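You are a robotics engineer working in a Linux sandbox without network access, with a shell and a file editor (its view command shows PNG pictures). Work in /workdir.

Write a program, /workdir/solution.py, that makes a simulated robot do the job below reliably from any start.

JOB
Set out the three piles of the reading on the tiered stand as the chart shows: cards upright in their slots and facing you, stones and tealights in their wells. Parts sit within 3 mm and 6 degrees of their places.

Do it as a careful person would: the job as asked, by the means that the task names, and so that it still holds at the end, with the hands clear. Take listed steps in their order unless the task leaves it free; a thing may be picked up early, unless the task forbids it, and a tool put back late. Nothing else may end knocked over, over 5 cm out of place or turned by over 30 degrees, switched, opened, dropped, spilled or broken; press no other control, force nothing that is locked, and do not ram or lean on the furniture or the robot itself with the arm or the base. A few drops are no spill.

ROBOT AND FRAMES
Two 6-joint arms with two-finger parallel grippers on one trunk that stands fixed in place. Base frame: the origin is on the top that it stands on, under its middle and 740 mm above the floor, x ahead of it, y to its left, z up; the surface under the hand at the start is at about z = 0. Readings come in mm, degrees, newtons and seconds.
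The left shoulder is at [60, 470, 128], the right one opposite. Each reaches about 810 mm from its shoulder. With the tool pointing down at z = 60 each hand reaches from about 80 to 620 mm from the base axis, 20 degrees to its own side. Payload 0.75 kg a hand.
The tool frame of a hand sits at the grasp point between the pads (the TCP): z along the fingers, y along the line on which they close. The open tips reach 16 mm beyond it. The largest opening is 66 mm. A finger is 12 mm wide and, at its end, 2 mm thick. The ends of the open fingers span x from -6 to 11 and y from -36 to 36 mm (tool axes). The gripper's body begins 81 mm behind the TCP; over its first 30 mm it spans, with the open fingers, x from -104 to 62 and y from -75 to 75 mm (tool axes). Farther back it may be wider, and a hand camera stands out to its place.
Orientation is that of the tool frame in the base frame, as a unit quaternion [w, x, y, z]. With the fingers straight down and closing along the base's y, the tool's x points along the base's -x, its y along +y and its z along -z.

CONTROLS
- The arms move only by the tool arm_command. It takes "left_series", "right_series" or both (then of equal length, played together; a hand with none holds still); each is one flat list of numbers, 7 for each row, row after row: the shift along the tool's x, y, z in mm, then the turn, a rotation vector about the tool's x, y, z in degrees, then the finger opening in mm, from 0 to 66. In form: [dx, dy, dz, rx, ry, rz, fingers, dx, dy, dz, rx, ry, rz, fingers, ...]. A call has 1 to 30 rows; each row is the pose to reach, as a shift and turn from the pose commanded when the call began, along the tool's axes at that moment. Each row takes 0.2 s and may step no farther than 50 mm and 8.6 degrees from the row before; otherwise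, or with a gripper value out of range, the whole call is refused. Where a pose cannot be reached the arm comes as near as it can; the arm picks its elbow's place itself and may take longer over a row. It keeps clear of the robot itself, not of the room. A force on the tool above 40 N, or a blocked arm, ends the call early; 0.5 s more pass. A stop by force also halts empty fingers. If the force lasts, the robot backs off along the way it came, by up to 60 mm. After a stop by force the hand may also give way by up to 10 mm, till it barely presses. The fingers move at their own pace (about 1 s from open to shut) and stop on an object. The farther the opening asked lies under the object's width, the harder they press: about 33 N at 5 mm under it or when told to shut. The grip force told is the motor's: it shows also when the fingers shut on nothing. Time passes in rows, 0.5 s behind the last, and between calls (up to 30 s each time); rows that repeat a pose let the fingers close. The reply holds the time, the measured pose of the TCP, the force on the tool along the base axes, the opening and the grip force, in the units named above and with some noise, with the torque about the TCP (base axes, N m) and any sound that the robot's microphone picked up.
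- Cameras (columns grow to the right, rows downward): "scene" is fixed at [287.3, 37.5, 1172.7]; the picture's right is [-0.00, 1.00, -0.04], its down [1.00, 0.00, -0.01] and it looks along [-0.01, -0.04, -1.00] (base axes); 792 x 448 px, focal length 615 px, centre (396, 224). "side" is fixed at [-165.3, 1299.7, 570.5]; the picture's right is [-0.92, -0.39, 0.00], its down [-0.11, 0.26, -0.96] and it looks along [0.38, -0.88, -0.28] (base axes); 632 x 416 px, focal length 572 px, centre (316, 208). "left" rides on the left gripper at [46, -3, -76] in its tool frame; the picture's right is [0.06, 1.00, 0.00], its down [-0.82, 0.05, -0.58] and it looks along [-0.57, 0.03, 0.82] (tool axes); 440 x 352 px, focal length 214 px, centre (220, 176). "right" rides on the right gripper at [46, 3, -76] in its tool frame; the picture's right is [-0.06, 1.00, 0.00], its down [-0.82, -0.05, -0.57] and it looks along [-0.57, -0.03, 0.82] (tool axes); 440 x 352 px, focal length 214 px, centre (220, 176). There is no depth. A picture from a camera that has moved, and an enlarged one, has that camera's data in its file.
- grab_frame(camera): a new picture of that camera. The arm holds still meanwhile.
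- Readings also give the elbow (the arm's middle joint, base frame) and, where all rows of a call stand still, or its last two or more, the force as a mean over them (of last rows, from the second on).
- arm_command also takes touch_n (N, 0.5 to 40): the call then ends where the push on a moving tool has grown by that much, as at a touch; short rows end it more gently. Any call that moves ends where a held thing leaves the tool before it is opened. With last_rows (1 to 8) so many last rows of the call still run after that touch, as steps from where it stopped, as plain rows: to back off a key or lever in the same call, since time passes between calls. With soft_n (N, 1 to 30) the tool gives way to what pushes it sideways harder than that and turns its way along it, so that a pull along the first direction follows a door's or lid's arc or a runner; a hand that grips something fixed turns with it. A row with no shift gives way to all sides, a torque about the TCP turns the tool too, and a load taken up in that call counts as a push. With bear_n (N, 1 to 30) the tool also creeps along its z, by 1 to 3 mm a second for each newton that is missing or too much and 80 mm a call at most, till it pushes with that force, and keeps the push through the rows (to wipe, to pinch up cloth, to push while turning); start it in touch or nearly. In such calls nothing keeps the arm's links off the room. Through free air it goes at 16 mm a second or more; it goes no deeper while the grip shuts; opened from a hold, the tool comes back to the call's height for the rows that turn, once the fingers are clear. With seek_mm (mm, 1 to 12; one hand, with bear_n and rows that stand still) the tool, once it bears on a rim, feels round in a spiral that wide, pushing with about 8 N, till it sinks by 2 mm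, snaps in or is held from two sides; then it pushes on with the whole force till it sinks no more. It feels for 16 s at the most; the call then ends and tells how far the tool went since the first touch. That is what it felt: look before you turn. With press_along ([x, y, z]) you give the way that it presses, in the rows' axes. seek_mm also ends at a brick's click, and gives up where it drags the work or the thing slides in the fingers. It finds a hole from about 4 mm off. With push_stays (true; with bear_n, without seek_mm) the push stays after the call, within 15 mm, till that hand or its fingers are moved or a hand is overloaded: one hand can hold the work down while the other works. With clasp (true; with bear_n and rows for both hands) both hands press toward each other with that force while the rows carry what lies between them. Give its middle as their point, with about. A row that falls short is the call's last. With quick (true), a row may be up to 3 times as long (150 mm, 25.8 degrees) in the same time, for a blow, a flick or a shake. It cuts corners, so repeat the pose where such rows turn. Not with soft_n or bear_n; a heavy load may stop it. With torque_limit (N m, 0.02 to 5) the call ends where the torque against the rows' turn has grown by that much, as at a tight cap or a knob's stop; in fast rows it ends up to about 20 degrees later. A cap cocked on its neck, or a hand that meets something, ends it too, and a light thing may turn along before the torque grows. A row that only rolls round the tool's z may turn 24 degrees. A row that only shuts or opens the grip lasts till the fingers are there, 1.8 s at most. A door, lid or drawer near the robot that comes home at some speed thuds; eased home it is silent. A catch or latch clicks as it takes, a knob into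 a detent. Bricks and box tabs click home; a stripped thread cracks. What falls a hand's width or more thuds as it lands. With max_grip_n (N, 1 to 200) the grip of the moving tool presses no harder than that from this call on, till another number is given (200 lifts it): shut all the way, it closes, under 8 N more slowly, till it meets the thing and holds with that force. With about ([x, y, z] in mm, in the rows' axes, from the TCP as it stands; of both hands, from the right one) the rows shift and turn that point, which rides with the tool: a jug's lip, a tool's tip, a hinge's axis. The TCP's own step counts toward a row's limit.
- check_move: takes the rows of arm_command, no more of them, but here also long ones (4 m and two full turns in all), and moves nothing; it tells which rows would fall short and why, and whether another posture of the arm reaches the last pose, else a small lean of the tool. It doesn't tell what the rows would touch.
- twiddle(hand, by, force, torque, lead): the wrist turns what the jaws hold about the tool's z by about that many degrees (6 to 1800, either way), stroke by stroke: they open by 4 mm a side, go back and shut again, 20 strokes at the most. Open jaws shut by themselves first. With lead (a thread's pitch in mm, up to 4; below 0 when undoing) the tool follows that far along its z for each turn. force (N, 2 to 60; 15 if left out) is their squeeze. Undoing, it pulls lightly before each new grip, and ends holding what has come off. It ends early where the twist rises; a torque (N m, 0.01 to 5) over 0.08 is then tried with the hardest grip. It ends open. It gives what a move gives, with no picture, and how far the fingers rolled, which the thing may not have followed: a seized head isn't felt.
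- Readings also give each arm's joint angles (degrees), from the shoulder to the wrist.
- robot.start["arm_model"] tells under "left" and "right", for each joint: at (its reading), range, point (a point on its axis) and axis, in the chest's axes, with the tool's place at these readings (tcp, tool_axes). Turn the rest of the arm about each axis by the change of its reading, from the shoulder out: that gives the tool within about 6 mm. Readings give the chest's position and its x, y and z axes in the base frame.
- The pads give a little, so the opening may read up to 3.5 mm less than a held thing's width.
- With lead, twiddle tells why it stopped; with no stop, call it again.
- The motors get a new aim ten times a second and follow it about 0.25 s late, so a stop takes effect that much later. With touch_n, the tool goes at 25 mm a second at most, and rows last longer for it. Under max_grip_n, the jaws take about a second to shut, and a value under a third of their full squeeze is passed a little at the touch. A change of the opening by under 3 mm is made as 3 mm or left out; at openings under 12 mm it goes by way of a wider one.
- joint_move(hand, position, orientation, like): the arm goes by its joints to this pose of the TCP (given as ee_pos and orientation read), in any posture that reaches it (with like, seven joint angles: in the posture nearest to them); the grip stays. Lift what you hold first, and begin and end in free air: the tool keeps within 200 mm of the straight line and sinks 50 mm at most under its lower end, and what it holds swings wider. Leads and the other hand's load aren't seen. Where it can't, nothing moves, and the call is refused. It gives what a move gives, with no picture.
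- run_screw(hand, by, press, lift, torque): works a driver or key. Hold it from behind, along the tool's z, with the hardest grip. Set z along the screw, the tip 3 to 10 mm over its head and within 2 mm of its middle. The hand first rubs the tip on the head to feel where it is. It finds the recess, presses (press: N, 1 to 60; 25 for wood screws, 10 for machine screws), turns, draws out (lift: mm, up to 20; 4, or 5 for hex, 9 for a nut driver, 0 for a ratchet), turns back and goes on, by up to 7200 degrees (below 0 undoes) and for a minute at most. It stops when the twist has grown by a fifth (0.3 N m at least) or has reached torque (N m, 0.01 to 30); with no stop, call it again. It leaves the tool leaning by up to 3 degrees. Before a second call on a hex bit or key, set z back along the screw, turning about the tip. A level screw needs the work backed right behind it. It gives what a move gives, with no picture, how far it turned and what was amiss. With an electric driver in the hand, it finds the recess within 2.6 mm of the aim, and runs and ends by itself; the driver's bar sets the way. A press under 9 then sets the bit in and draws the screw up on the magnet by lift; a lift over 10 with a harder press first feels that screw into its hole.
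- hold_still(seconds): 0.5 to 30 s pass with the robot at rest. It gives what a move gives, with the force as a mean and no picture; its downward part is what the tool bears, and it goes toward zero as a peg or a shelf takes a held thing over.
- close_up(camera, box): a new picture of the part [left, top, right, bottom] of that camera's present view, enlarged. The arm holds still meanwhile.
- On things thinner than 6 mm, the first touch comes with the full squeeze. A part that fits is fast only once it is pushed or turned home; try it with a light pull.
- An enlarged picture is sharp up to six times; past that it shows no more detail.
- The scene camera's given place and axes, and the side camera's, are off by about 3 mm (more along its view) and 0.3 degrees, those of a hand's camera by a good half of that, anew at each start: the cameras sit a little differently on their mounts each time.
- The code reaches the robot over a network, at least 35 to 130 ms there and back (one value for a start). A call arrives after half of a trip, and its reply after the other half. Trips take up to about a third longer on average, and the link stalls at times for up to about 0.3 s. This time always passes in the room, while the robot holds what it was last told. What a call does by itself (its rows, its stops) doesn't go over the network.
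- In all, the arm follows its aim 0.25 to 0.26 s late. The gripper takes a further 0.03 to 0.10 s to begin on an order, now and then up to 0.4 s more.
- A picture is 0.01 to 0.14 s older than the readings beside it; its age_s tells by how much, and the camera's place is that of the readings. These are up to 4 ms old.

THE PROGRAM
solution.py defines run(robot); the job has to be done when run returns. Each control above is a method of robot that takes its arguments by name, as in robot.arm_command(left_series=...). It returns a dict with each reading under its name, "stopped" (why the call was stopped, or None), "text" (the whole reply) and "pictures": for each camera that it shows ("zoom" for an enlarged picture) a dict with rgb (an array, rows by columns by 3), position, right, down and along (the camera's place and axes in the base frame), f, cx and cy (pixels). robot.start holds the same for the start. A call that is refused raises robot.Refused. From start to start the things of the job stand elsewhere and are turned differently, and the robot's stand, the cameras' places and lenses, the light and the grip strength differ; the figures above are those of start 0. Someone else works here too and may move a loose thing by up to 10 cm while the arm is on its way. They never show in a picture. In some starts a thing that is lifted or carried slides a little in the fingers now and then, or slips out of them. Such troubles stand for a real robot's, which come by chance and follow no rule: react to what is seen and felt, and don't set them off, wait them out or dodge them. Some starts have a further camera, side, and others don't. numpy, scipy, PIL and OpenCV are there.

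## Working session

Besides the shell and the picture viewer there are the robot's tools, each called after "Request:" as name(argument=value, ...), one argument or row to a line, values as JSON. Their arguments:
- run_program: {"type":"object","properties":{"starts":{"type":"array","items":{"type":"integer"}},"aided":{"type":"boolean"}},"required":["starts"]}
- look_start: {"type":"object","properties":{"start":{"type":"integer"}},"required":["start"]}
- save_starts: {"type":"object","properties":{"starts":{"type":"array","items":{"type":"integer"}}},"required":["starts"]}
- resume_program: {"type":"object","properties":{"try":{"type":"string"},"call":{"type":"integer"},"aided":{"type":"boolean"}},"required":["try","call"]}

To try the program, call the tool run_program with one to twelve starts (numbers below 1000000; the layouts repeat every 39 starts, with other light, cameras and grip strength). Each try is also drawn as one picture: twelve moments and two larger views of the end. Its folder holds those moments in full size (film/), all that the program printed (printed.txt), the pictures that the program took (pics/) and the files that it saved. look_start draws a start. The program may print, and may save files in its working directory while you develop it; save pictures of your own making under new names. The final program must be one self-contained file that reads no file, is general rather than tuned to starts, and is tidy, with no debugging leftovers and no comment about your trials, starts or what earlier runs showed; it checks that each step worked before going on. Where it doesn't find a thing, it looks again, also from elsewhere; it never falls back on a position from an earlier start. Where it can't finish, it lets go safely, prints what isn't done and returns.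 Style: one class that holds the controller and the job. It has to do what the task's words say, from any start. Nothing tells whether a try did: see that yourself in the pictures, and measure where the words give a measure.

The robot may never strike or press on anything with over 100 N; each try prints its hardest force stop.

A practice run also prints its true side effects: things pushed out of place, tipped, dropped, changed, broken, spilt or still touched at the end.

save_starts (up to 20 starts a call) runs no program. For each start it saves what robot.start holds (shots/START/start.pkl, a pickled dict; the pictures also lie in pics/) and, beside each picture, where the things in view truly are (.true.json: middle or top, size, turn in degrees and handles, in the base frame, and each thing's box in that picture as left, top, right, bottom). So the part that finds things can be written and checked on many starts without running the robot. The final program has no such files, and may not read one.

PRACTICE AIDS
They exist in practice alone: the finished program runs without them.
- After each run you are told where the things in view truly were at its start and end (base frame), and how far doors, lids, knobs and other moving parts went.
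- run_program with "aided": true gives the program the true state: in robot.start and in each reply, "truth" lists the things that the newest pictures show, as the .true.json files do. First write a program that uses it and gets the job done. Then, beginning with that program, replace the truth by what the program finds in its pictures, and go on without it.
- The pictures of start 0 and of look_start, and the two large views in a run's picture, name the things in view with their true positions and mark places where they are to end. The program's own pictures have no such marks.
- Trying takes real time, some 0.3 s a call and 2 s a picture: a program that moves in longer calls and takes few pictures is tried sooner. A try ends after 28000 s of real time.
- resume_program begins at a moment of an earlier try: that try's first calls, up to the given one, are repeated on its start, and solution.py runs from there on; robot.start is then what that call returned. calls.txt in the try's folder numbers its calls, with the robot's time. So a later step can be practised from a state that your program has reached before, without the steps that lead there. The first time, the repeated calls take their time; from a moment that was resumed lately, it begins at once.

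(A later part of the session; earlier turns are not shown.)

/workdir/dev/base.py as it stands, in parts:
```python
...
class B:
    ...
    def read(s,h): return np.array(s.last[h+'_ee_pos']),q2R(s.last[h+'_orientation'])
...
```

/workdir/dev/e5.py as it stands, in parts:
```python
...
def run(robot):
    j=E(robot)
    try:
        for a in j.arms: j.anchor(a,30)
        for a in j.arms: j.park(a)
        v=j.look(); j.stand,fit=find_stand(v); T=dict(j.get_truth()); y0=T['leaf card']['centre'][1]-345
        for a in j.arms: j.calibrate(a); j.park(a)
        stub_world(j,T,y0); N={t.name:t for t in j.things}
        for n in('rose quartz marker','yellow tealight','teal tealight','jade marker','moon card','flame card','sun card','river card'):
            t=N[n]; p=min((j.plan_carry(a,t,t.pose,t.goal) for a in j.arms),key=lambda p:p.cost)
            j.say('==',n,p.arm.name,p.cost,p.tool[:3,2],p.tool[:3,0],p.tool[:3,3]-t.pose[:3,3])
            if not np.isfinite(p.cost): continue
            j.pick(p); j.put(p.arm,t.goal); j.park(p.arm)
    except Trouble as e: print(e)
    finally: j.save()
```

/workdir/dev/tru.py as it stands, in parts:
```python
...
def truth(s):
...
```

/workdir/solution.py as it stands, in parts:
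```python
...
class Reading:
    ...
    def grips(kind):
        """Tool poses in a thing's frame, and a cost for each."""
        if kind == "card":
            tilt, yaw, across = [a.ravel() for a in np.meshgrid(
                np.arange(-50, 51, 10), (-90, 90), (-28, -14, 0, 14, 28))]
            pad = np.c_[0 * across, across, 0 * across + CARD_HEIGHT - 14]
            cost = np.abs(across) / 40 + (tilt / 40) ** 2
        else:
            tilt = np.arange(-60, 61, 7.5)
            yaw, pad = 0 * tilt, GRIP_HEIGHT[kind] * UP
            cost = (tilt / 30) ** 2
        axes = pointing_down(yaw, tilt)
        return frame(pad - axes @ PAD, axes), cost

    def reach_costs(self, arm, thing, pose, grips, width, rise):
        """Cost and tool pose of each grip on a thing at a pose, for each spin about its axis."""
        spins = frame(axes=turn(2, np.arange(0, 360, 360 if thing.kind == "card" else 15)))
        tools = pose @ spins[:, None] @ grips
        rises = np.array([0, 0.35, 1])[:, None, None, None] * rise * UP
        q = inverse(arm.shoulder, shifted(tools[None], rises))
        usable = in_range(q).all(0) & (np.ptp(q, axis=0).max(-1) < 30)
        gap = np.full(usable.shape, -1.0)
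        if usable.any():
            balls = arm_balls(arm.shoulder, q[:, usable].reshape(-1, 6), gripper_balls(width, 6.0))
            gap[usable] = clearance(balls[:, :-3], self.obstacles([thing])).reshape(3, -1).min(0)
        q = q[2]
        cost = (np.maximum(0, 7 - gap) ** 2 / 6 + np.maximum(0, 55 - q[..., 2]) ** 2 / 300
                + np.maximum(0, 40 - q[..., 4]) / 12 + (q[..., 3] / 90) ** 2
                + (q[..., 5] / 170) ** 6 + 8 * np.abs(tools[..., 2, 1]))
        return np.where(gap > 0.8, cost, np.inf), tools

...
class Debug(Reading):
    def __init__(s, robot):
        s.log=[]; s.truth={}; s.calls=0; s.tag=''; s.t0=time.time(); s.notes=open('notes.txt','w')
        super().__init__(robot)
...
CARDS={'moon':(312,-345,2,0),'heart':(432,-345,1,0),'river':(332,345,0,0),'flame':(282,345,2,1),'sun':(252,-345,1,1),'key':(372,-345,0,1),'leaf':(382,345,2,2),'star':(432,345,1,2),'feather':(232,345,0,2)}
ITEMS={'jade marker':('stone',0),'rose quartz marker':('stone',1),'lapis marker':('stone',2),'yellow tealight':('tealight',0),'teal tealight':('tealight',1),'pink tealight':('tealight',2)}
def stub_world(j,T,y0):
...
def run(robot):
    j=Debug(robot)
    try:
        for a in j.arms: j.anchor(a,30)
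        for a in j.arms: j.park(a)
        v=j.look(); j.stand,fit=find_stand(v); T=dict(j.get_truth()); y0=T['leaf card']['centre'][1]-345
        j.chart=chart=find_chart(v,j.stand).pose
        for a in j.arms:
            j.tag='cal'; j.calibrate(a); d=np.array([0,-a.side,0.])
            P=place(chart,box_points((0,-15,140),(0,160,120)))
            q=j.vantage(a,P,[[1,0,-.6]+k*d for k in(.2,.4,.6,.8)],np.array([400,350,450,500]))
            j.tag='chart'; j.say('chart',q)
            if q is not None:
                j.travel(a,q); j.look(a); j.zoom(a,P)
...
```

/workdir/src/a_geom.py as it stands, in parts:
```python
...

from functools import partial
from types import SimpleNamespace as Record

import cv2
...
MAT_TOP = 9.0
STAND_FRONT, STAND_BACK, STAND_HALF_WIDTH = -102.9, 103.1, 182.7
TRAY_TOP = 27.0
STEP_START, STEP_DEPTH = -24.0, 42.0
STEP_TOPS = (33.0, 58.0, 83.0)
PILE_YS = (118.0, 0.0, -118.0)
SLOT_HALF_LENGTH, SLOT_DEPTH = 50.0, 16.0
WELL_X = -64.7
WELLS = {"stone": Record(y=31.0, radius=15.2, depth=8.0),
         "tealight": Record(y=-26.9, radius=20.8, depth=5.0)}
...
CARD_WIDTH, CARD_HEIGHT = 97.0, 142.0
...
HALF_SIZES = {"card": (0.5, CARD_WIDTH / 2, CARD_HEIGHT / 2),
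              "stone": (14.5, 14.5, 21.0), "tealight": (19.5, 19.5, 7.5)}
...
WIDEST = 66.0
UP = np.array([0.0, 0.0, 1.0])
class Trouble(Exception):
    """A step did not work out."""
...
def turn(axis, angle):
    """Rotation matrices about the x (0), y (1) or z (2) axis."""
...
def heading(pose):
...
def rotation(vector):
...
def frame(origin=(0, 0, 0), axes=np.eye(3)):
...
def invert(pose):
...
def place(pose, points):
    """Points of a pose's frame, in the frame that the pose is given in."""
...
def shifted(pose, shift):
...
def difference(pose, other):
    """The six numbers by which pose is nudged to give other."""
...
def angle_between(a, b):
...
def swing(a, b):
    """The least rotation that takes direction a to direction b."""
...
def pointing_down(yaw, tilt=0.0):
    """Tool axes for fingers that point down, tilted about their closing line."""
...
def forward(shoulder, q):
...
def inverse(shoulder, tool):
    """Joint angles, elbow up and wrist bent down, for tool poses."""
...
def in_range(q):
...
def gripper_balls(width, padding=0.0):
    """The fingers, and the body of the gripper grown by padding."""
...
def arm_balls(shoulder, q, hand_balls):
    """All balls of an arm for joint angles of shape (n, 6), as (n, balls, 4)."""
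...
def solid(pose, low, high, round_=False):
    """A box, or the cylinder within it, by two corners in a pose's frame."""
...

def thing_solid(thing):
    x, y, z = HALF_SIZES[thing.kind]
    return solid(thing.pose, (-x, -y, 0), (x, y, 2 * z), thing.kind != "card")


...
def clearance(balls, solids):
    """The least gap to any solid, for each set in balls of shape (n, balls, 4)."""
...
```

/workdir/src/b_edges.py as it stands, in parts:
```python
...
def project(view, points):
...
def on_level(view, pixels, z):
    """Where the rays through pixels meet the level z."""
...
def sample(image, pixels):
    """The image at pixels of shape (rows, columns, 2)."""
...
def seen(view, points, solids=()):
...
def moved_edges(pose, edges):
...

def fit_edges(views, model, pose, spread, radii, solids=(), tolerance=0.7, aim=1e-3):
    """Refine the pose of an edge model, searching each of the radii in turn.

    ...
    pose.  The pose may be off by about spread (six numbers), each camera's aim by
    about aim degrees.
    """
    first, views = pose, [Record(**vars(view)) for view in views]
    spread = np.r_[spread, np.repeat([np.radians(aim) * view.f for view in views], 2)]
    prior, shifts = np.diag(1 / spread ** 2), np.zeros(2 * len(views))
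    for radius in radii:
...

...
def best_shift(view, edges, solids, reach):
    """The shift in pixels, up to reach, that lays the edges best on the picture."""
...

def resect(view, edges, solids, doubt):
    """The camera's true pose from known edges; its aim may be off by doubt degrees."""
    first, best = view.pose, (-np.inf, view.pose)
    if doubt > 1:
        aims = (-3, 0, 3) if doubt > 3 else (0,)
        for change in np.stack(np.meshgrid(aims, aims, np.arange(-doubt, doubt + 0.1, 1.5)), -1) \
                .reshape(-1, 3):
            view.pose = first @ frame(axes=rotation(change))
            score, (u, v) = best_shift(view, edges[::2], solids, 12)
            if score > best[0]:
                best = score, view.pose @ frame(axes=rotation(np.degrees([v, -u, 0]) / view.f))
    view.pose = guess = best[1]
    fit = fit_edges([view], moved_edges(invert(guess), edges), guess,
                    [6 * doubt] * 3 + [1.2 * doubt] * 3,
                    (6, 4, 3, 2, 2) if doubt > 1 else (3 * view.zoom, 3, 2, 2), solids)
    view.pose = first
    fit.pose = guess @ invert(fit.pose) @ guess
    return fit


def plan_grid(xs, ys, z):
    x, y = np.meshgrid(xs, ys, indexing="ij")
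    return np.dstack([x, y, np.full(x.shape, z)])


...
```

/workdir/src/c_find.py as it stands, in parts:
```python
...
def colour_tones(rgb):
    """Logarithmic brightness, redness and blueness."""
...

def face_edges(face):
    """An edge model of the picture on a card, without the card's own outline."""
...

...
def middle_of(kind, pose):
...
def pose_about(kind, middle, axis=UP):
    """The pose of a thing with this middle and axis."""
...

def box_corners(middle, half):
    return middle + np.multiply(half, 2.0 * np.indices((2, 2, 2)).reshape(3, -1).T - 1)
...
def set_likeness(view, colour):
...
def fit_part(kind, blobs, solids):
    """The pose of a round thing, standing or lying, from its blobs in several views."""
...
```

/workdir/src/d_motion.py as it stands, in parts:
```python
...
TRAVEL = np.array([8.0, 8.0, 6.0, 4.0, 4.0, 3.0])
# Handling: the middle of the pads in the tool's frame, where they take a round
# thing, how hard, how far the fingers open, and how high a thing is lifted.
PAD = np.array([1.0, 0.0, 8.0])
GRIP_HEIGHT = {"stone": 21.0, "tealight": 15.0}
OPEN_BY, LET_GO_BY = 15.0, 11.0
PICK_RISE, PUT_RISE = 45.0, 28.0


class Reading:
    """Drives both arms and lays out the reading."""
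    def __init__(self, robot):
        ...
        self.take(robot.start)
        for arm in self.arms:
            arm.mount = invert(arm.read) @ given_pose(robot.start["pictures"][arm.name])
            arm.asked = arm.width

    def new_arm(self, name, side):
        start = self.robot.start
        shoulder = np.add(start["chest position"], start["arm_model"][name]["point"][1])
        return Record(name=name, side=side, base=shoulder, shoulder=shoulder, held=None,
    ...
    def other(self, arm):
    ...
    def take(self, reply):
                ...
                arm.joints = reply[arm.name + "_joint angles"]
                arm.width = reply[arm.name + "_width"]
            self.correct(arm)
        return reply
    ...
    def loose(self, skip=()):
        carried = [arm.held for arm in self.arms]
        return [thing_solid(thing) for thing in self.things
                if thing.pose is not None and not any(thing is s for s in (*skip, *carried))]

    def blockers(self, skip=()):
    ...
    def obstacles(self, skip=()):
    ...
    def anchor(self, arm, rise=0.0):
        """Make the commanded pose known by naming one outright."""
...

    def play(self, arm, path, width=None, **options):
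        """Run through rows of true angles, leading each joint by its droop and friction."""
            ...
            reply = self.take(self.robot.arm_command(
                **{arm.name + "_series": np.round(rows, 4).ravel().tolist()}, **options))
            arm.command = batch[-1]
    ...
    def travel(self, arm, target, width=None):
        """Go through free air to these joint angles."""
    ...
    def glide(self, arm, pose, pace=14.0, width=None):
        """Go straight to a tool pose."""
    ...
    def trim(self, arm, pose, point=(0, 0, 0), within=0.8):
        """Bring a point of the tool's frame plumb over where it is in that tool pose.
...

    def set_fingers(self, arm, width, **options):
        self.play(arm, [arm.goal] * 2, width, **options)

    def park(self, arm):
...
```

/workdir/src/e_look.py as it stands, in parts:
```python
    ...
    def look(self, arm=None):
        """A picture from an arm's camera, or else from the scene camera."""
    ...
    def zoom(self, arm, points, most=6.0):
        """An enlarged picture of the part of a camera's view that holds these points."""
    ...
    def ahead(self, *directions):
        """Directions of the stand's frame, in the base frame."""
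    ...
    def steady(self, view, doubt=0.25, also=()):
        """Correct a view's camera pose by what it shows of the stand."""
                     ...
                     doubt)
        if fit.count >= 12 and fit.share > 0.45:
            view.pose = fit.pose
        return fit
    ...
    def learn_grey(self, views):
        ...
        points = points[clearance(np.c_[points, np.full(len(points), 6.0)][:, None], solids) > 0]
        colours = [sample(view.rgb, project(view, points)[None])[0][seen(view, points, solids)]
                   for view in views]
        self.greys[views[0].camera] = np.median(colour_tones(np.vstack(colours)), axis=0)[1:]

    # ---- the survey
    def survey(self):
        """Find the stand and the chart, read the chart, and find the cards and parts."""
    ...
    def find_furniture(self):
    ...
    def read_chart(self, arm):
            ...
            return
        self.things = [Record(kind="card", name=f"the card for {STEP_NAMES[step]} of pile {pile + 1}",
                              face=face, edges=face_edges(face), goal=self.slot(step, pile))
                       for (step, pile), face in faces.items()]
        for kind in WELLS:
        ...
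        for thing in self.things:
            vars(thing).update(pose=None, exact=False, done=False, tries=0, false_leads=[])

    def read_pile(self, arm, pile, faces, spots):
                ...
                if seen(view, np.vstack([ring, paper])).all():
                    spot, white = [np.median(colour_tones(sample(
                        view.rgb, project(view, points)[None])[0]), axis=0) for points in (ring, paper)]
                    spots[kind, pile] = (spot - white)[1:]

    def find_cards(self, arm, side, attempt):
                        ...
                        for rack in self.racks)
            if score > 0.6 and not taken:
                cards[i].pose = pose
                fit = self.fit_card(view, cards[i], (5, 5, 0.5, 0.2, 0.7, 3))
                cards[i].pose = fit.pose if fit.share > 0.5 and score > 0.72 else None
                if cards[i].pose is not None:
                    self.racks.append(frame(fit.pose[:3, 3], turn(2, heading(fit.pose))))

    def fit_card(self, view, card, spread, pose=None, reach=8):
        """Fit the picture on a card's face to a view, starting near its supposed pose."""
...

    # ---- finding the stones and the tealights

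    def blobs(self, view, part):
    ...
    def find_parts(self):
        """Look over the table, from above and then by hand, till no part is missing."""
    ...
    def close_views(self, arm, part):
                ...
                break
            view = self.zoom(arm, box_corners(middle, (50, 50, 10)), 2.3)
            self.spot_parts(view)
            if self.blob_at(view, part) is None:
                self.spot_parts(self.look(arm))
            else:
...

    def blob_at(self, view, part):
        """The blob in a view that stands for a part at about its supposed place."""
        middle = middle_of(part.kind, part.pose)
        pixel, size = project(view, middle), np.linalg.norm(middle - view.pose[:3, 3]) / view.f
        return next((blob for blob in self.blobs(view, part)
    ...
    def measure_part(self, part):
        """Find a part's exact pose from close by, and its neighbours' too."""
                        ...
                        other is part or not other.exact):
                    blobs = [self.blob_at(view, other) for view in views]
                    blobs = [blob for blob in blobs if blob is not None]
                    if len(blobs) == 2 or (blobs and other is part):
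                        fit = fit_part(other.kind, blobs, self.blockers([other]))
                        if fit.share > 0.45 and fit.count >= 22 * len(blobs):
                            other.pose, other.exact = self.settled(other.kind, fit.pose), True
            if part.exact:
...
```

View /workdir/start0/pics/000_scene.png

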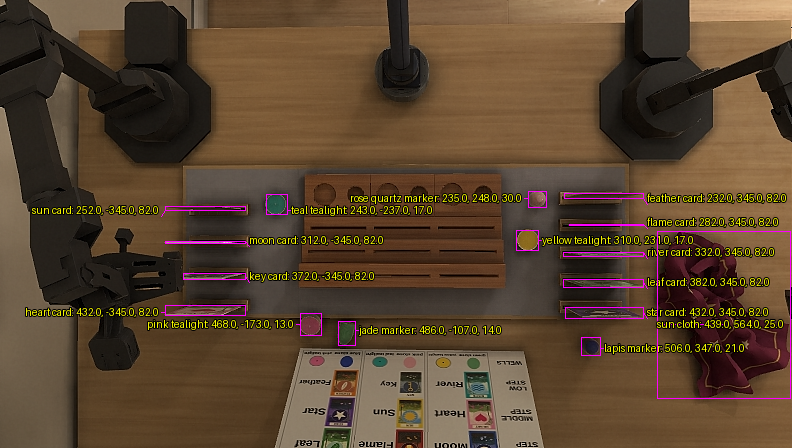

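View /workdir/start0/pics/000_side.png

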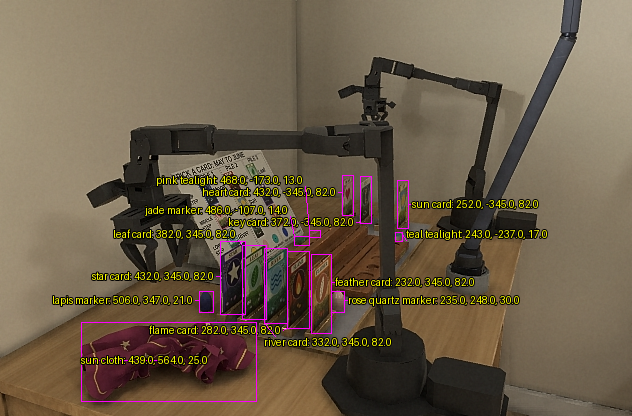

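```bash
cd /workdir && python3 - <<'EOF'
import re
def sub(f,a,b,n=1):
    s=open(f).read(); assert s.count(a)>=1,(f,a); open(f,'w').write(s.replace(a,b) if n==0 else s.replace(a,b,n))
A='src/a_geom.py';B='src/b_edges.py';C='src/c_find.py';D='src/d_motion.py';E='src/e_look.py'
sub(A,"from functools import partial\n","from functools import partial\nfrom itertools import product\n")
sub(A,"STEP_TOPS = (33.0, 58.0, 83.0)\n","STEP_TOPS, STEP_NAMES = (33.0, 58.0, 83.0), (\"low\", \"middle\", \"top\")\n")
sub(A,'''def thing_solid(thing):
    x, y, z = HALF_SIZES[thing.kind]
    return solid(thing.pose, (-x, -y, 0), (x, y, 2 * z), thing.kind != "card")
''','''def thing_solid(kind, pose, slack=0.0):
    x, y, z = HALF_SIZES[kind]
    return solid(pose, (-x - slack, -y - slack, 0), (x + slack, y + slack, 2 * z + slack),
                 kind != "card")
''')
sub(D,'''        return [thing_solid(thing) for thing in self.things
                if thing.pose is not None and not any(thing is s for s in (*skip, *carried))]
''','''        return [thing_solid(thing.kind, thing.pose, 0.0 if thing.exact else 5.0)
                for thing in self.things
                if thing.pose is not None and not any(thing is s for s in (*skip, *carried))]
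''')
sub(D,'''                arm.width = reply[arm.name + "_width"]
''','''                arm.width, arm.squeeze = reply[arm.name + "_width"], reply[arm.name + "_grip_force"]
''')
sub(D,'''    def set_fingers(self, arm, width, **options):
        self.play(arm, [arm.goal] * 2, width, **options)
''','''    def set_fingers(self, arm, width):
        self.play(arm, [arm.goal] * 2, width)

    def relax(self, arm):
        """Stop pressing on whatever the hand touches."""
        arm.goal, arm.lean = arm.q, np.zeros(6)
        self.play(arm, [arm.goal])
''')
sub(D,"def play(self, arm, path, width=None, **options):","def play(self, arm, path, width=None):")
sub(D,'''np.round(rows, 4).ravel().tolist()}, **options))''','''np.round(rows, 4).ravel().tolist()}))''')
sub(D,'''# Handling: the middle of the pads in the tool's frame, where they take a round
# thing, how hard, how far the fingers open, and how high a thing is lifted.
''','''# Handling: the middle of the pads in the tool's frame, where they take a thing,
# how far the fingers open beyond it, and how high it is lifted.
''')
sub(D,'''GRIP_HEIGHT = {"stone": 21.0, "tealight": 15.0}''','''GRIP_HEIGHT = {"card": CARD_HEIGHT - 14, "stone": 21.0, "tealight": 15.0}''')
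sub(D,'''PICK_RISE, PUT_RISE = 45.0, 28.0
''','''PICK_RISE, PUT_RISE = 45.0, 28.0
# What it costs, in the planner's units, to set a thing down on the way.
STOPOVER_COST = 7.0
''')
sub(B,"def fit_edges(views, model, pose, spread, radii, solids=(), tolerance=0.7, aim=1e-3):","def fit_edges(views, model, pose, spread, radii, solids=(), tolerance=0.7, aim=1e-3, start=None):")
sub(B,'''    about aim degrees.
    """
    first, views = pose, [Record(**vars(view)) for view in views]
''','''    about aim degrees.  The search begins at start, if that is given.
    """
    first, pose = pose, pose if start is None else start
    views = [Record(**vars(view)) for view in views]
''')
s=open(B).read(); i=s.index("def resect("); j=s.index("def plan_grid")
s=s[:i]+'''def resect(view, edges, solids, doubt):
    """The camera's true pose from known edges; its aim may be off by doubt degrees."""
    first, best = view.pose, (-np.inf, view.pose)
    aims = (-3, 0, 3) if doubt > 3 else (0,)
    rolls = np.arange(-doubt, doubt + 0.1, 1.5) if doubt > 1 else (0,)
    reach = int(min(12, 4 + 8 * doubt) * view.zoom)
    for change in product(aims, aims, rolls):
        view.pose = first @ frame(axes=rotation(change))
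        score, (u, v) = best_shift(view, edges[::2], solids, reach)
        if score > best[0]:
            best = score, view.pose @ frame(axes=rotation(np.degrees([v, -u, 0]) / view.f))
    view.pose = guess = best[1]
    fit = fit_edges([view], moved_edges(invert(guess), edges), guess,
                    [6 * doubt] * 3 + [1.2 * doubt] * 3, (6, 4, 3, 2, 2)[int(doubt <= 1):], solids,
                    start=guess, expected=guess @ invert(first) @ guess)
    view.pose = first
    fit.pose = guess @ invert(fit.pose) @ guess
    return fit


'''.replace('''guess,
                    [6 * doubt] * 3 + [1.2 * doubt] * 3, (6, 4, 3, 2, 2)[int(doubt <= 1):], solids,
                    start=guess, expected=guess @ invert(first) @ guess)''','''guess @ invert(first) @ guess,
                    [6 * doubt] * 3 + [1.2 * doubt] * 3, (6, 4, 3, 2, 2)[int(doubt <= 1):], solids,
                    start=guess)''')+s[j:]
open(B,'w').write(s)
s=open(E).read(); i=s.index("    def fit_card("); j=s.index("    # ---- finding the stones")
s=s[:i]+'''    def fit_card(self, view, card, pose, spread, reach=8):
        """The pose of a card in a view, or None; it is within about spread of this pose."""
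        solids = self.blockers([card])
        _, shift = best_shift(view, moved_edges(pose, card.edges), solids, reach)
        depth = (middle_of("card", pose) - view.pose[:3, 3]) @ view.pose[:3, 2]
        fit = fit_edges([view], card.edges, pose, spread, (5, 4, 3, 2, 2), solids, 0.9,
                        start=shifted(pose, view.pose[:3, :2] @ shift * depth / view.f))
        self.fitted("card", view, card, fit)
        return fit.pose if fit.share > 0.5 and fit.count >= 20 else None

    def fitted(self, *what):
        pass

'''+s[j:]
open(E,'w').write(s)
sub(E,'''            if score > 0.6 and not taken:
                cards[i].pose = pose
                fit = self.fit_card(view, cards[i], (5, 5, 0.5, 0.2, 0.7, 3))
                cards[i].pose = fit.pose if fit.share > 0.5 and score > 0.72 else None
                if cards[i].pose is not None:
                    self.racks.append(frame(fit.pose[:3, 3], turn(2, heading(fit.pose))))
''','''            if score > 0.72 and not taken:
                pose = self.fit_card(view, cards[i], pose, (5, 5, 0.5, 0.2, 0.7, 3), 4)
                if pose is not None:
                    cards[i].pose, cards[i].exact = pose, True
                    self.racks.append(frame(pose[:3, 3], turn(2, heading(pose))))
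''')
sub(E,'''        self.things = [Record(kind="card", name=f"the card for {STEP_NAMES[step]} of pile {pile + 1}",
                              face=face, edges=face_edges(face), goal=self.slot(step, pile))
''','''        self.things = [Record(kind="card", name=f"the {STEP_NAMES[step]} card of pile {pile + 1}",
                              face=face, edges=face_edges(face), goal=self.slot(step, pile))
''')
sub(E,'''                    spot, white = [np.median(colour_tones(sample(
                        view.rgb, project(view, points)[None])[0]), axis=0) for points in (ring, paper)]
                    spots[kind, pile] = (spot - white)[1:]
''','''                    spots[kind, pile] = hue(colours_at(view, ring)) - hue(colours_at(view, paper))
''')
sub(E,'''        colours = [sample(view.rgb, project(view, points)[None])[0][seen(view, points, solids)]
                   for view in views]
        self.greys[views[0].camera] = np.median(colour_tones(np.vstack(colours)), axis=0)[1:]
''','''        self.greys[views[0].camera] = hue(np.vstack(
            [colours_at(view, points)[seen(view, points, solids)] for view in views]))
''')
sub(C,'''def face_edges(face):''','''def colours_at(view, points):
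    return sample(view.rgb, project(view, points)[None])[0]


def hue(colours):
    """The typical redness and blueness of some colours."""
    return np.median(colour_tones(colours), axis=0)[1:]


def face_edges(face):''')
sub(E,'''        for arm in self.arms:
            self.park(arm)
        self.find_furniture()
''','''        for arm in self.arms:
            self.park(arm)
            self.set_fingers(arm, 0.0)
            arm.idle_squeeze = arm.squeeze
            self.set_fingers(arm, WIDEST)
        self.find_furniture()
''')
sub(E,"vars(thing).update(pose=None, exact=False, done=False, tries=0, false_leads=[])","vars(thing).update(pose=None, exact=False, done=False, false_leads=[])")
sub(E,'''            view = self.zoom(arm, box_corners(middle, (50, 50, 10)), 2.3)
''','''            view = self.zoom(arm, box_corners(middle, (50, 50, 10)), 2.3)
            if abs(place(invert(self.stand), middle)[1]) < STAND_HALF_WIDTH and middle[2] > 25:
                self.steady(view, 0.4)
''')
sub(E,'''                        fit = fit_part(other.kind, blobs, self.blockers([other]))
''','''                        fit = fit_part(other.kind, blobs, self.blockers([other]))
                        self.fitted("part", blobs[0].view, other, fit)
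''')
sub(E,'''        if fit.count >= 12 and fit.share > 0.45:
''','''        self.fitted("stand", view, None, fit)
        if fit.count >= 12 and fit.share > 0.45:
''')
open(C,'a').write("\n")
EOF
cat > src/f_handle.py <<'EOF'

    # ---- planning a carry

    def slot(self, step, pile):
        x = STEP_START + (step + 0.5) * STEP_DEPTH
        return Record(pose=self.stand @ frame((x, PILE_YS[pile], STEP_TOPS[step] - SLOT_DEPTH)),
                      depth=SLOT_DEPTH)

    def well(self, kind, pile):
        well = WELLS[kind]
        return Record(pose=self.stand @ frame((WELL_X, PILE_YS[pile] + well.y,
                                               TRAY_TOP - well.depth)), depth=well.depth)

    def stopovers(self, thing):
        """Free places where a thing can be set down, to be taken again in another way."""
        if thing.kind == "card":
            stops = [self.slot(step, pile) for step in range(3) for pile in range(3)]
        else:
            stops, (radius, _, half) = [], HALF_SIZES[thing.kind]
            for x, y, level in [(-160, y, 0) for y in (-130, 0, 130)] + [
                    (0, y, MAT_TOP) for y in (-238, 238)]:
                spot = place(self.stand, (x, y, level))
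                poses = [pose_about(thing.kind, spot + half * UP)]
                if thing.kind == "stone":
                    poses += [pose_about(thing.kind, spot + radius * UP, axes[:, 0])
                              for axes in turn(2, np.arange(0, 360, 45))]
                stops += [Record(pose=pose, depth=0.0) for pose in poses]
        middles = [[(*middle_of(thing.kind, stop.pose), 0)] for stop in stops]
        gaps = clearance(np.array(middles), self.loose([thing]))
        return [stop for stop, gap in zip(stops, gaps) if gap > (18 if stop.depth else 40)]

    @staticmethod
    def grips(kind):
        """Tool poses in a thing's frame, and a cost for each."""
        if kind == "card":
            tilt, yaw, across = [a.ravel() for a in np.meshgrid(
                np.arange(-50, 51, 10), (-90, 90), (-28, -14, 0, 14, 28))]
        else:
            tilt = np.arange(-120, 121, 7.5) if kind == "stone" else np.arange(-45, 46, 7.5)
            yaw = across = 0 * tilt
        axes = pointing_down(yaw, tilt)
        pads = np.c_[0 * across, across, 0 * across + GRIP_HEIGHT[kind]]
        return frame(pads - axes @ PAD, axes), np.abs(across) / 40

    def reach_costs(self, arm, thing, pose, grips, open_by, rise):
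        """Cost and tool pose of each grip on a thing at a pose, for each spin about its axis."""
        spins = frame(axes=turn(2, np.arange(0, 360, 360 if thing.kind == "card" else 15)))
        tools = pose @ spins[:, None] @ grips
        rises = np.array([0, 0.35, 1])[:, None, None, None] * rise * UP
        q = inverse(arm.shoulder, shifted(tools[None], rises))
        slant, askew = angle_between(tools[..., :3, 2], -UP), np.abs(tools[..., 2, 1])
        usable = in_range(q).all(0) & (np.ptp(q, axis=0).max(-1) < 30) & (slant < 70) & (askew < 0.5)
        gap = np.full(usable.shape, -1.0)
        if usable.any():
            hand = gripper_balls(2 * HALF_SIZES[thing.kind][0] + open_by, 6.0)
            balls = arm_balls(arm.shoulder, q[:, usable].reshape(-1, 6), hand)
            gap[usable] = clearance(balls[:, :-3], self.obstacles([thing])).reshape(3, -1).min(0)
        q = q[2]
        cost = (np.maximum(0, 7 - gap) ** 2 / 6 + np.maximum(0, 55 - q[..., 2]) ** 2 / 300
                + np.maximum(0, 40 - q[..., 4]) / 12 + (q[..., 3] / 90) ** 2
                + (q[..., 5] / 170) ** 6 + 8 * askew + (slant / 48) ** 2)
        return np.where(gap > 0.8, cost, np.inf), tools

    def put_costs(self, arm, thing, target, grips):
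        lift = min(target.depth, 6)
        costs, tools = self.reach_costs(arm, thing, shifted(target.pose, lift * UP), grips,
                                        LET_GO_BY, target.depth + PUT_RISE - lift)
        return costs, shifted(tools, -lift * UP)

    def plan(self, thing):
        """The next leg of a thing's best way to its goal: the arm, the grip and the target."""
        grips, own_costs = self.grips(thing.kind)
        picks = [self.reach_costs(arm, thing, thing.pose, grips, OPEN_BY, PICK_RISE)
                 for arm in self.arms]

        def costs_at(target):
            return np.array([self.put_costs(arm, thing, target, grips)[0].min(0)
                             for arm in self.arms])

        def leg(target, put_costs):
            costs = own_costs + np.array([costs.min(0) for costs, _ in picks]) + put_costs
            which, grip = np.unravel_index(costs.argmin(), costs.shape)
            spin = picks[which][0][:, grip].argmin()
            return Record(cost=costs.min(), arm=self.arms[which], target=target,
                          grip=invert(thing.pose) @ picks[which][1][spin, grip])

        at_goal = costs_at(thing.goal)
        legs = [leg(thing.goal, at_goal)]
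        if legs[0].cost > STOPOVER_COST + 3:
            for stop in self.stopovers(thing):
                at_stop = costs_at(stop)
                legs.append(leg(stop, at_stop + STOPOVER_COST + (own_costs + at_stop + at_goal).min()))
        best = min(legs, key=lambda leg: leg.cost)
        return best if np.isfinite(best.cost) else None

    # ---- taking a thing

    def holding(self, arm):
        if arm.held.kind == "card":
            return arm.width < 4 and arm.squeeze > 1.12 * arm.idle_squeeze
        width = 2 * HALF_SIZES[arm.held.kind][0]
        return width - 7 < arm.width < width + 5

    def fit_near(self, view, part, pose, spread):
        """The pose of a part right before a hand's camera, or None."""
        blob = self.blob_at(view, part, pose)
        if blob is None:
            return None
        set_likeness(view, blob.colour)
        view.balls = ()
        scale = view.f / np.linalg.norm(middle_of(part.kind, pose) - view.pose[:3, 3])
        fit = fit_edges([view], partial(outline_edges, part.kind), pose, spread,
                        np.maximum(2, scale * np.array([7, 5, 3, 2, 1.5])), self.blockers([part]),
                        max(0.8, 0.35 * scale))
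        self.fitted("near", view, part, fit)
        return fit.pose if fit.share > 0.4 else None

    def pick(self, arm, thing, grip):
        """Take a thing and lift it clear."""
        self.park(self.other(arm))
        if thing.kind == "card":
            self.measure_card(arm, thing)
        self.travel(arm, inverse(arm.shoulder, shifted(thing.pose @ grip, PICK_RISE * UP)),
                    2 * HALF_SIZES[thing.kind][0] + OPEN_BY)
        if thing.kind != "card":
            self.aim_at(arm, thing)
        tool = thing.pose @ grip
        thing.exact = False
        self.glide(arm, shifted(tool, 0.7 * PICK_RISE * UP))
        self.glide(arm, tool, 10.0)
        self.trim(arm, tool, PAD, 1.0)
        inside = invert(arm.tool) @ thing.pose
        self.set_fingers(arm, 0.0)
        arm.held, arm.grip = thing, invert(squared(thing.kind, inside))
        self.stage("shut", arm)
        if not self.holding(arm):
            raise Trouble(f"the fingers have missed {thing.name}")
        self.relax(arm)
        self.glide(arm, shifted(arm.tool, PICK_RISE * UP), 10.0)

    def stage(self, *what):
        pass

    def aim_at(self, arm, part):
        """From just above a part, make sure that it is there and take aim once more."""
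        middle = middle_of(part.kind, part.pose)
        view = self.zoom(arm, box_corners(middle, 34), 2.0)
        pose = self.fit_near(view, part, part.pose, (4, 4, 4, 3, 3, 1))
        if pose is not None:
            step = on_level(view, project(view, middle_of(part.kind, pose)), middle[2]) - middle
            if np.linalg.norm(step) < 9:
                part.pose = shifted(part.pose, step)
                return
        part.exact = False
        raise Trouble(f"{part.name} has been moved")

    # ---- setting a thing down

    def post_watcher(self, arm, target):
        """Bring the other hand's camera to where it sees a card go into a slot."""
        watcher = self.other(arm)
        points = place(target.pose, [(-3, y, z) for y in (-40, 0, 40) for z in (22, 70, 110, 150)])
        wishes = self.ahead(*[(1, arm.side * across, -down) for across, down in (
            (1.3, 1.0), (1.0, 0.9), (1.7, 1.3), (1.3, 1.6), (0.7, 1.0), (1.0, 1.8), (0.3, 1.2))])
        return watcher if self.face(watcher, points, wishes, (280, 320, 250, 370)) else None

    def gauge(self, arm, watcher):
        """Measure, against the stand, how the load hangs in the hand."""
        thing, pose = arm.held, arm.tool @ invert(arm.grip)
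        if not self.holding(arm):
            raise Trouble(f"{thing.name} has slipped")
        if watcher is None:
            return
        view = self.look(watcher)
        self.steady(view, 0.7, [thing_solid(thing.kind, pose, 2.0)])
        if thing.kind == "card":
            pose = self.fit_card(view, thing, pose, (4, 8, 6, 4, 0.8, 0.8), 16)
        else:
            pose = self.fit_near(view, thing, pose, (3, 3, 3, 3, 3, 0.01))
        if pose is not None:
            arm.grip = invert(pose) @ arm.tool
        self.stage("gauged", arm)

    def hover(self, arm, watcher, pose):
        """Bring the load to a pose, correcting by sight."""
        for _ in range(4):
            self.glide(arm, pose @ arm.grip, 10.0)
            self.trim(arm, pose @ arm.grip, invert(arm.grip)[:3, 3])
            self.gauge(arm, watcher)
            miss = difference(pose, arm.tool @ invert(arm.grip))
            if np.linalg.norm(miss[:2]) < 2.5 and np.linalg.norm(miss[3:5]) < 2.5:
                return

    def lower(self, arm, pose, depth):
        """Lower the load till it bears; whether it has gone in, rather than on the rim."""
        foot = invert(arm.grip)[:3, 3]

        def height():
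            return place(arm.tool, foot)[2] - pose[2, 3]

        def is_in():
            return height() < min(0.55 * depth, 5) or not depth

        self.shift(arm, (depth + 2.5 - height()) * UP)
        self.trim(arm, pose @ arm.grip, foot, 0.6)
        free = (arm.tool - forward(arm.shoulder, arm.goal))[2, 3]
        for _ in range(16):
            self.shift(arm, -3.5 * UP)
            lag = (arm.tool - forward(arm.shoulder, arm.goal))[2, 3] - free
            self.stage("down", arm, height(), lag)
            if lag > (4 if is_in() else 8) or height() < -8:
                break
        return is_in()

    def put(self, arm, target):
        """Set the load down in a place, let go and draw back."""
        thing = arm.held
        costs, tools = self.put_costs(arm, thing, target, arm.grip[None])
        if not np.isfinite(costs.min()):
            raise Trouble(f"there is no way to set {thing.name} down as it is held")
        pose = tools[costs.argmin(), 0] @ invert(arm.grip)
        self.travel(arm, inverse(arm.shoulder,
                                 shifted(pose @ arm.grip, (target.depth + PUT_RISE) * UP)))
        watcher = self.post_watcher(arm, target) if thing.kind == "card" else arm
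        self.gauge(arm, watcher)
        for x, y in ((0, 0), (0, 0), (2, 0), (-2, 0), (0, 2), (0, -2), (3.5, 0), (-3.5, 0)):
            aim = shifted(pose, self.ahead((x, y, 0))[0])
            self.hover(arm, watcher, shifted(aim, (target.depth + 8) * UP))
            if self.lower(arm, aim, target.depth):
                break
            self.relax(arm)
            self.shift(arm, 8 * UP)
        else:
            self.shift(arm, PUT_RISE * UP)
            raise Trouble(f"{thing.name} does not go in")
        self.relax(arm)
        self.stage("seated", arm)
        self.set_fingers(arm, 2 * HALF_SIZES[thing.kind][0] + LET_GO_BY)
        arm.held, thing.pose = None, pose
        if thing.kind == "card" and watcher is not None:
            self.stand_upright(arm, watcher, thing, shifted(arm.tool, self.ahead((1, 0, 0))[0] * -(
                invert(pose) @ arm.tool @ invert(arm.grip) @ (0, 0, GRIP_HEIGHT["card"], 1))[0]))
        self.glide(arm, shifted(arm.tool, PICK_RISE * UP))
        if thing.kind == "card" and watcher is not None:
            self.see_card(watcher, thing, pose)
        self.stage("off", arm, thing)

    def stand_upright(self, arm, watcher, card, centred):
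        """A card that leans far in its slot has its foot against the other wall: push its
        head over with an open finger, till it rests on that wall."""
        slot = card.pose
        for _ in range(4):
            self.see_card(watcher, card, slot)
            lean = difference(slot, card.pose)[4]
            self.stage("lean", arm, card, lean)
            if abs(lean) < 1.3:
                break
            push = -np.sign(lean) * (LET_GO_BY / 2 + 2) * slot[:3, 0]
            self.trim(arm, shifted(centred, push), PAD, 0.6)
            self.trim(arm, centred, PAD, 1.5)
EOF
python3 - <<'EOF'
def sub(f,a,b):
    s=open(f).read(); assert s.count(a)==1,(f,a,s.count(a)); open(f,'w').write(s.replace(a,b))
E='/workdir/src/e_look.py';C='/workdir/src/c_find.py'
sub(E,'''    def blob_at(self, view, part):
        """The blob in a view that stands for a part at about its supposed place."""
        middle = middle_of(part.kind, part.pose)
''','''    def blob_at(self, view, part, pose):
        """The blob in a view that stands for a part at about this pose."""
        middle = middle_of(part.kind, pose)
''')
sub(E,"if self.blob_at(view, part) is None:","if self.blob_at(view, part, part.pose) is None:")
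sub(E,"[self.blob_at(view, other) for view in views]","[self.blob_at(view, other, other.pose) for view in views]")
sub(E,'''    def fitted(self, *what):
        pass
''','''    def fitted(self, *what):
        pass

    def see_card(self, arm, card, seat):
        """Measure how a card stands, on or near a seat, from where the arm's camera is."""
        view = self.look(arm)
        self.steady(view, 0.5)
        pose = self.fit_card(view, card, seat, (3, 4, 4, 3, 4, 2), 12)
        if pose is not None and abs(pose[2, 3] - seat[2, 3]) < 3 and abs(pose[2, 1]) < 0.03:
            on_slot = any(seat is thing.goal.pose or np.allclose(seat, thing.goal.pose, atol=0.1)
                          for thing in self.things)
            pose = self.fit_card(view, card, seat, (0.5 if on_slot else 3, 1.5, 0.5, 0.1, 4, 0.7), 12)
        card.exact = pose is not None
        card.pose = seat if pose is None else pose

    def measure_card(self, arm, card):
        """Look at the head of a standing card from close by."""
        seat = frame(card.pose[:3, 3], turn(2, heading(card.pose)))
        points = place(card.pose, [(-3, y, z) for y in (-40, 0, 40) for z in (95, 118, 140)])
        wishes = self.ahead(*[(1, -arm.side * across, -down) for down in (1.4, 2.0, 1.0)
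                              for across in (0, 0.5, -0.5, 1.0)])
        if self.face(arm, points, wishes, (210, 250, 300), skip=[card]):
            self.see_card(arm, card, seat)
            if not card.exact:
                card.pose = None
                raise Trouble(f"{card.name} is not where it was")
''')
sub(C,'''def box_corners(middle, half):''','''def squared(kind, inside):
    """A thing's pose in the tool's frame once the pads have centred and aligned it."""
    axes = inside[:3, :3]
    if kind == "card":
        axes = swing(axes[:, 0], axes[:, 0] * [0, 1, 0]) @ axes
    else:
        axes = swing(axes[:, 2], axes[:, 2] * [1, 0, 1]) @ axes
    waist = GRIP_HEIGHT[kind] * UP
    return frame(place(inside, waist) * [1, 0, 1] - axes @ waist, axes)


def box_corners(middle, half):''')
EOF
cat > src/g_job.py <<'EOF'

    # ---- the job

    def in_place(self, thing):
        """Whether a thing has been seen to sit in its slot or well."""
        if thing.pose is None or not thing.exact:
            return False
        miss = middle_of(thing.kind, thing.pose) - middle_of(thing.kind, thing.goal.pose)
        tilt = angle_between(thing.pose[:3, 2], UP)
        return np.linalg.norm(miss) < 2.6 and tilt < 5

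    def locate(self, thing):
        """Make sure that a thing's exact pose is known."""
        if thing.kind == "card":
            if thing.pose is None:
                raise Trouble(f"{thing.name} is not to be seen")
            if not thing.exact:
                arm = self.nearest_arm(thing.pose)
                self.park(self.other(arm))
                self.measure_card(arm, thing)
            return
        if thing.pose is None:
            for arm in self.arms:
                self.park(arm)
            self.find_parts()
        if thing.pose is None:
            raise Trouble(f"{thing.name} is not to be seen")
        if not thing.exact:
            self.measure_part(thing)

    def nearest_arm(self, pose):
        return min(self.arms, key=lambda arm: np.linalg.norm(arm.shoulder - pose[:3, 3]))

    def carry(self, thing, leg):
        """Take a thing along one leg; if it will not go there, set it down elsewhere."""
        arm = leg.arm
        try:
            self.pick(arm, thing, leg.grip)
            for target in (leg.target, leg.target, *self.stopovers(thing)):
                try:
                    return self.put(arm, target)
                except Trouble as trouble:
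                    if arm.held is None or not self.holding(arm):
                        raise
                    print(trouble)
        finally:
            self.free_hand(arm)

    def free_hand(self, arm):
        """After a mishap, open an empty hand and draw it back."""
        if arm.adrift:
            self.anchor(arm)
        if arm.held is not None:
            thing, arm.held = arm.held, None
            thing.exact = False
            self.set_fingers(arm, 2 * HALF_SIZES[thing.kind][0] + OPEN_BY)
            self.glide(arm, shifted(arm.tool, PICK_RISE * UP))

    def bring(self, thing):
        """Bring a thing to its place, leg by leg, and see that it sits there."""
        for _ in range(6):
            try:
                self.locate(thing)
                thing.done = self.in_place(thing)
                leg = None if thing.done else self.plan(thing)
                self.stage("plan", leg, thing)
                if leg is None:
                    return
                self.carry(thing, leg)
            except Trouble as trouble:
                print(trouble)

    def in_turn(self):
        """What is left to do: the parts first, then the cards, the longest reach first."""
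        def rank(thing):
            if thing.pose is None:
                return 2, 0
            if thing.kind != "card":
                return 0, thing.pose[0, 3]
            return 1, -np.linalg.norm((self.nearest_arm(thing.pose).shoulder
                                       - thing.goal.pose[:3, 3])[:2])

        return sorted((thing for thing in self.things if not thing.done), key=rank)

    def lay_out(self):
        self.survey()
        for _ in range(3):
            for thing in self.in_turn():
                self.bring(thing)
        for arm in self.arms:
            self.park(arm)
        for thing in self.in_turn():
            print(f"Not done: {thing.name}")


def run(robot):
    Reading(robot).lay_out()
EOF
cat > dev/dbg.py <<'EOF'


import pickle, time, traceback
np.set_printoptions(suppress=True, precision=1, linewidth=200)
TNAMES={'top card of pile 1':'moon card','middle card of pile 1':'heart card','low card of pile 1':'river card','top card of pile 2':'flame card','middle card of pile 2':'sun card','low card of pile 2':'key card',
 'top card of pile 3':'leaf card','middle card of pile 3':'star card','low card of pile 3':'feather card','green stone':'jade marker','pink stone':'rose quartz marker','blue stone':'lapis marker','yellow tealight':'yellow tealight','teal tealight':'teal tealight','pink tealight':'pink tealight'}
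def tname(t): return next(v for k,v in TNAMES.items() if k in t.name)
def r1(x): return np.round(np.asarray(x,float),1)
class Debug(Reading):
    def __init__(s, robot):
        s.log=[]; s.truth={}; s.calls=-1; s.tag=''; s.t0=time.time(); s.notes=open('notes.txt','w'); s.t=0; s.fresh={}
        class Spy:
            start=robot.start; Refused=robot.Refused
            def __getattr__(_,n):
                def f(**k):
                    s.calls+=1
                    r=getattr(robot,n)(**k); s.t=r.get('t',s.t)
                    if r.get('pictures'): s.fresh={t['name']:t for t in r.get('truth') or []}; s.truth.update(s.fresh)
                    if r.get('stopped') or 'ound' in r['text'].replace('round',''): s.say('REPLY',r.get('stopped'),[l for l in r['text'].split('\n') if 'ound' in l])
                    return r
                return f
        s.calls=0
        super().__init__(Spy())
    def say(s,*a):
        print(f'[{s.calls} t={s.t:.0f} p{len(s.log)-1}]',*a,file=s.notes,flush=True)
    def view(s, picture, arm):
        v=super().view(picture, arm)
        if not any(picture is p for p in s.robot.start['pictures'].values()):
            pic=dict(picture); pic['rgb']=cv2.imencode('.png',picture['rgb'])[1]
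            s.log.append(dict(pic=pic,pose=v.pose.copy(),balls=v.balls.astype(np.float32),camera=v.camera,tag=s.tag,t=s.t,call=s.calls,truth=s.fresh,
               arms=[dict(read_q=a.read_q,error=a.error.copy(),mount=a.mount,base=a.base,tool=a.tool,width=a.width,grip=getattr(a,'grip',None),held=a.held and a.held.name) for a in s.arms],
               things=[dict(name=t.name,kind=t.kind,pose=t.pose,exact=t.exact) for t in s.things],racks=list(s.racks),chart=s.chart))
            v.n=len(s.log)-1; v.truth=s.fresh
        return v
    def W(s):
        y0=round(s.stand[1,3]/50)*50
        return frame((291,y0,0))@invert(s.stand)
    def vs(s,thing,pose,truth=None):
        t=(s.fresh if truth is None else truth).get(tname(thing))
        if t is None or pose is None: return 'no truth'
        p=s.W()@pose
        return f"err {r1(middle_of(thing.kind,p)-t['centre'])} tilt {angle_between(p[:3,2],UP):.1f}/{t.get('tilt')}"
    def fitted(s,what,view,thing,fit):
        if what=='stand':
            s.say('   steady',view.camera,fit.count,round(fit.share,2),r1(difference(view.pose,fit.pose)))
        else: s.say('   fit',what,tname(thing),view.camera,fit.count,round(fit.share,2),s.vs(thing,fit.pose,view.truth))
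    def stage(s,what,arm,*a):
        if what=='plan':
            leg,t=arm,a[0]; s.tag=tname(t)
            if leg is None: s.say('== DONE' if t.done else '== NO PLAN',tname(t),r1(middle_of(t.kind,t.pose)-middle_of(t.kind,t.goal.pose)),'true',s.off(t)); return
            T=t.pose@leg.grip
            s.say('== plan',tname(t),leg.arm.name,round(leg.cost,1),'goal' if leg.target is t.goal else ('stop',r1(leg.target.pose[:3,3]),r1(leg.target.pose[:3,2])),'z',T[:3,2].round(2).tolist(),'at',r1(middle_of(t.kind,t.pose)),'off',r1(middle_of(t.kind,t.pose)-middle_of(t.kind,t.goal.pose)))
        elif what=='shut': s.say('  shut',arm.width,arm.squeeze,'idle',arm.idle_squeeze)
        elif what=='gauged': s.say('  gauged foot-goal',r1(difference(arm.held.goal.pose,arm.tool@invert(arm.grip))[:3]),'sq',arm.squeeze)
        elif what=='down': s.downs=getattr(s,'downs',[])+[f'{a[0]:.1f}/{a[1]:.1f}']
        elif what=='seated': s.say('  seated',*s.downs,r1(difference(arm.held.goal.pose,arm.tool@invert(arm.grip)))); s.downs=[]
        elif what=='lean': s.say('  lean',round(a[1],1),'true',s.off(a[0]))
        elif what=='off': s.say('  off true',s.off(a[0]))
    def off(s,t):
        x=s.fresh.get(tname(t))
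        return None if x is None else (r1(x['centre']-middle_of(t.kind,s.W()@t.goal.pose)).tolist(),x.get('tilt'))
    def save(s):
        pickle.dump(dict(log=s.log,stand=s.stand,scene_pose=s.scene_pose,greys=s.greys,start=s.robot.start,things=[{k:(vars(v) if k=='goal' else v) for k,v in vars(t).items()} for t in s.things],error=[a.error for a in s.arms]),open('log.pkl','wb'))
        _print('calls',s.calls,'pics',len(s.log),'t',round(s.t),'real',round(time.time()-s.t0),'cpu',round(time.process_time()))
_print=print
def debug_run(robot,f):
    global print
    j=Debug(robot)
    def print(*a,**k):
        if 'file' not in k: j.say('PRINT',*a)
        _print(*a,**k)
    try: f(j)
    except Exception: _print(traceback.format_exc()[-1500:])
    finally: j.save()
EOF
cat > dev/full.py <<'EOF'
def run(robot): debug_run(robot,lambda j:j.lay_out())
EOF
cat > dev/surv.py <<'EOF'
def run(robot):
    def f(j):
        j.survey()
        for t in j.things: j.say(t.name,j.vs(t,t.pose,j.truth))
        for t in j.things[9:]:
            try: j.locate(t); j.say(t.name,j.vs(t,t.pose,j.truth))
            except Trouble as e: print(e)
    debug_run(robot,f)
EOF
cat > b.sh <<'EOF'
#!/bin/bash
cd /workdir; cat src/[a-z]_*.py > solution.py
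if [ -n "$1" ]; then cat dev/dbg.py dev/$1.py >> solution.py; fi
python3 -m py_compile solution.py && wc -l solution.py
EOF
./b.sh surv; python3 -m pyflakes solution.py 2>&1 | head
```

```text
1939 solution.py
python3.13: No module named pyflakes
```

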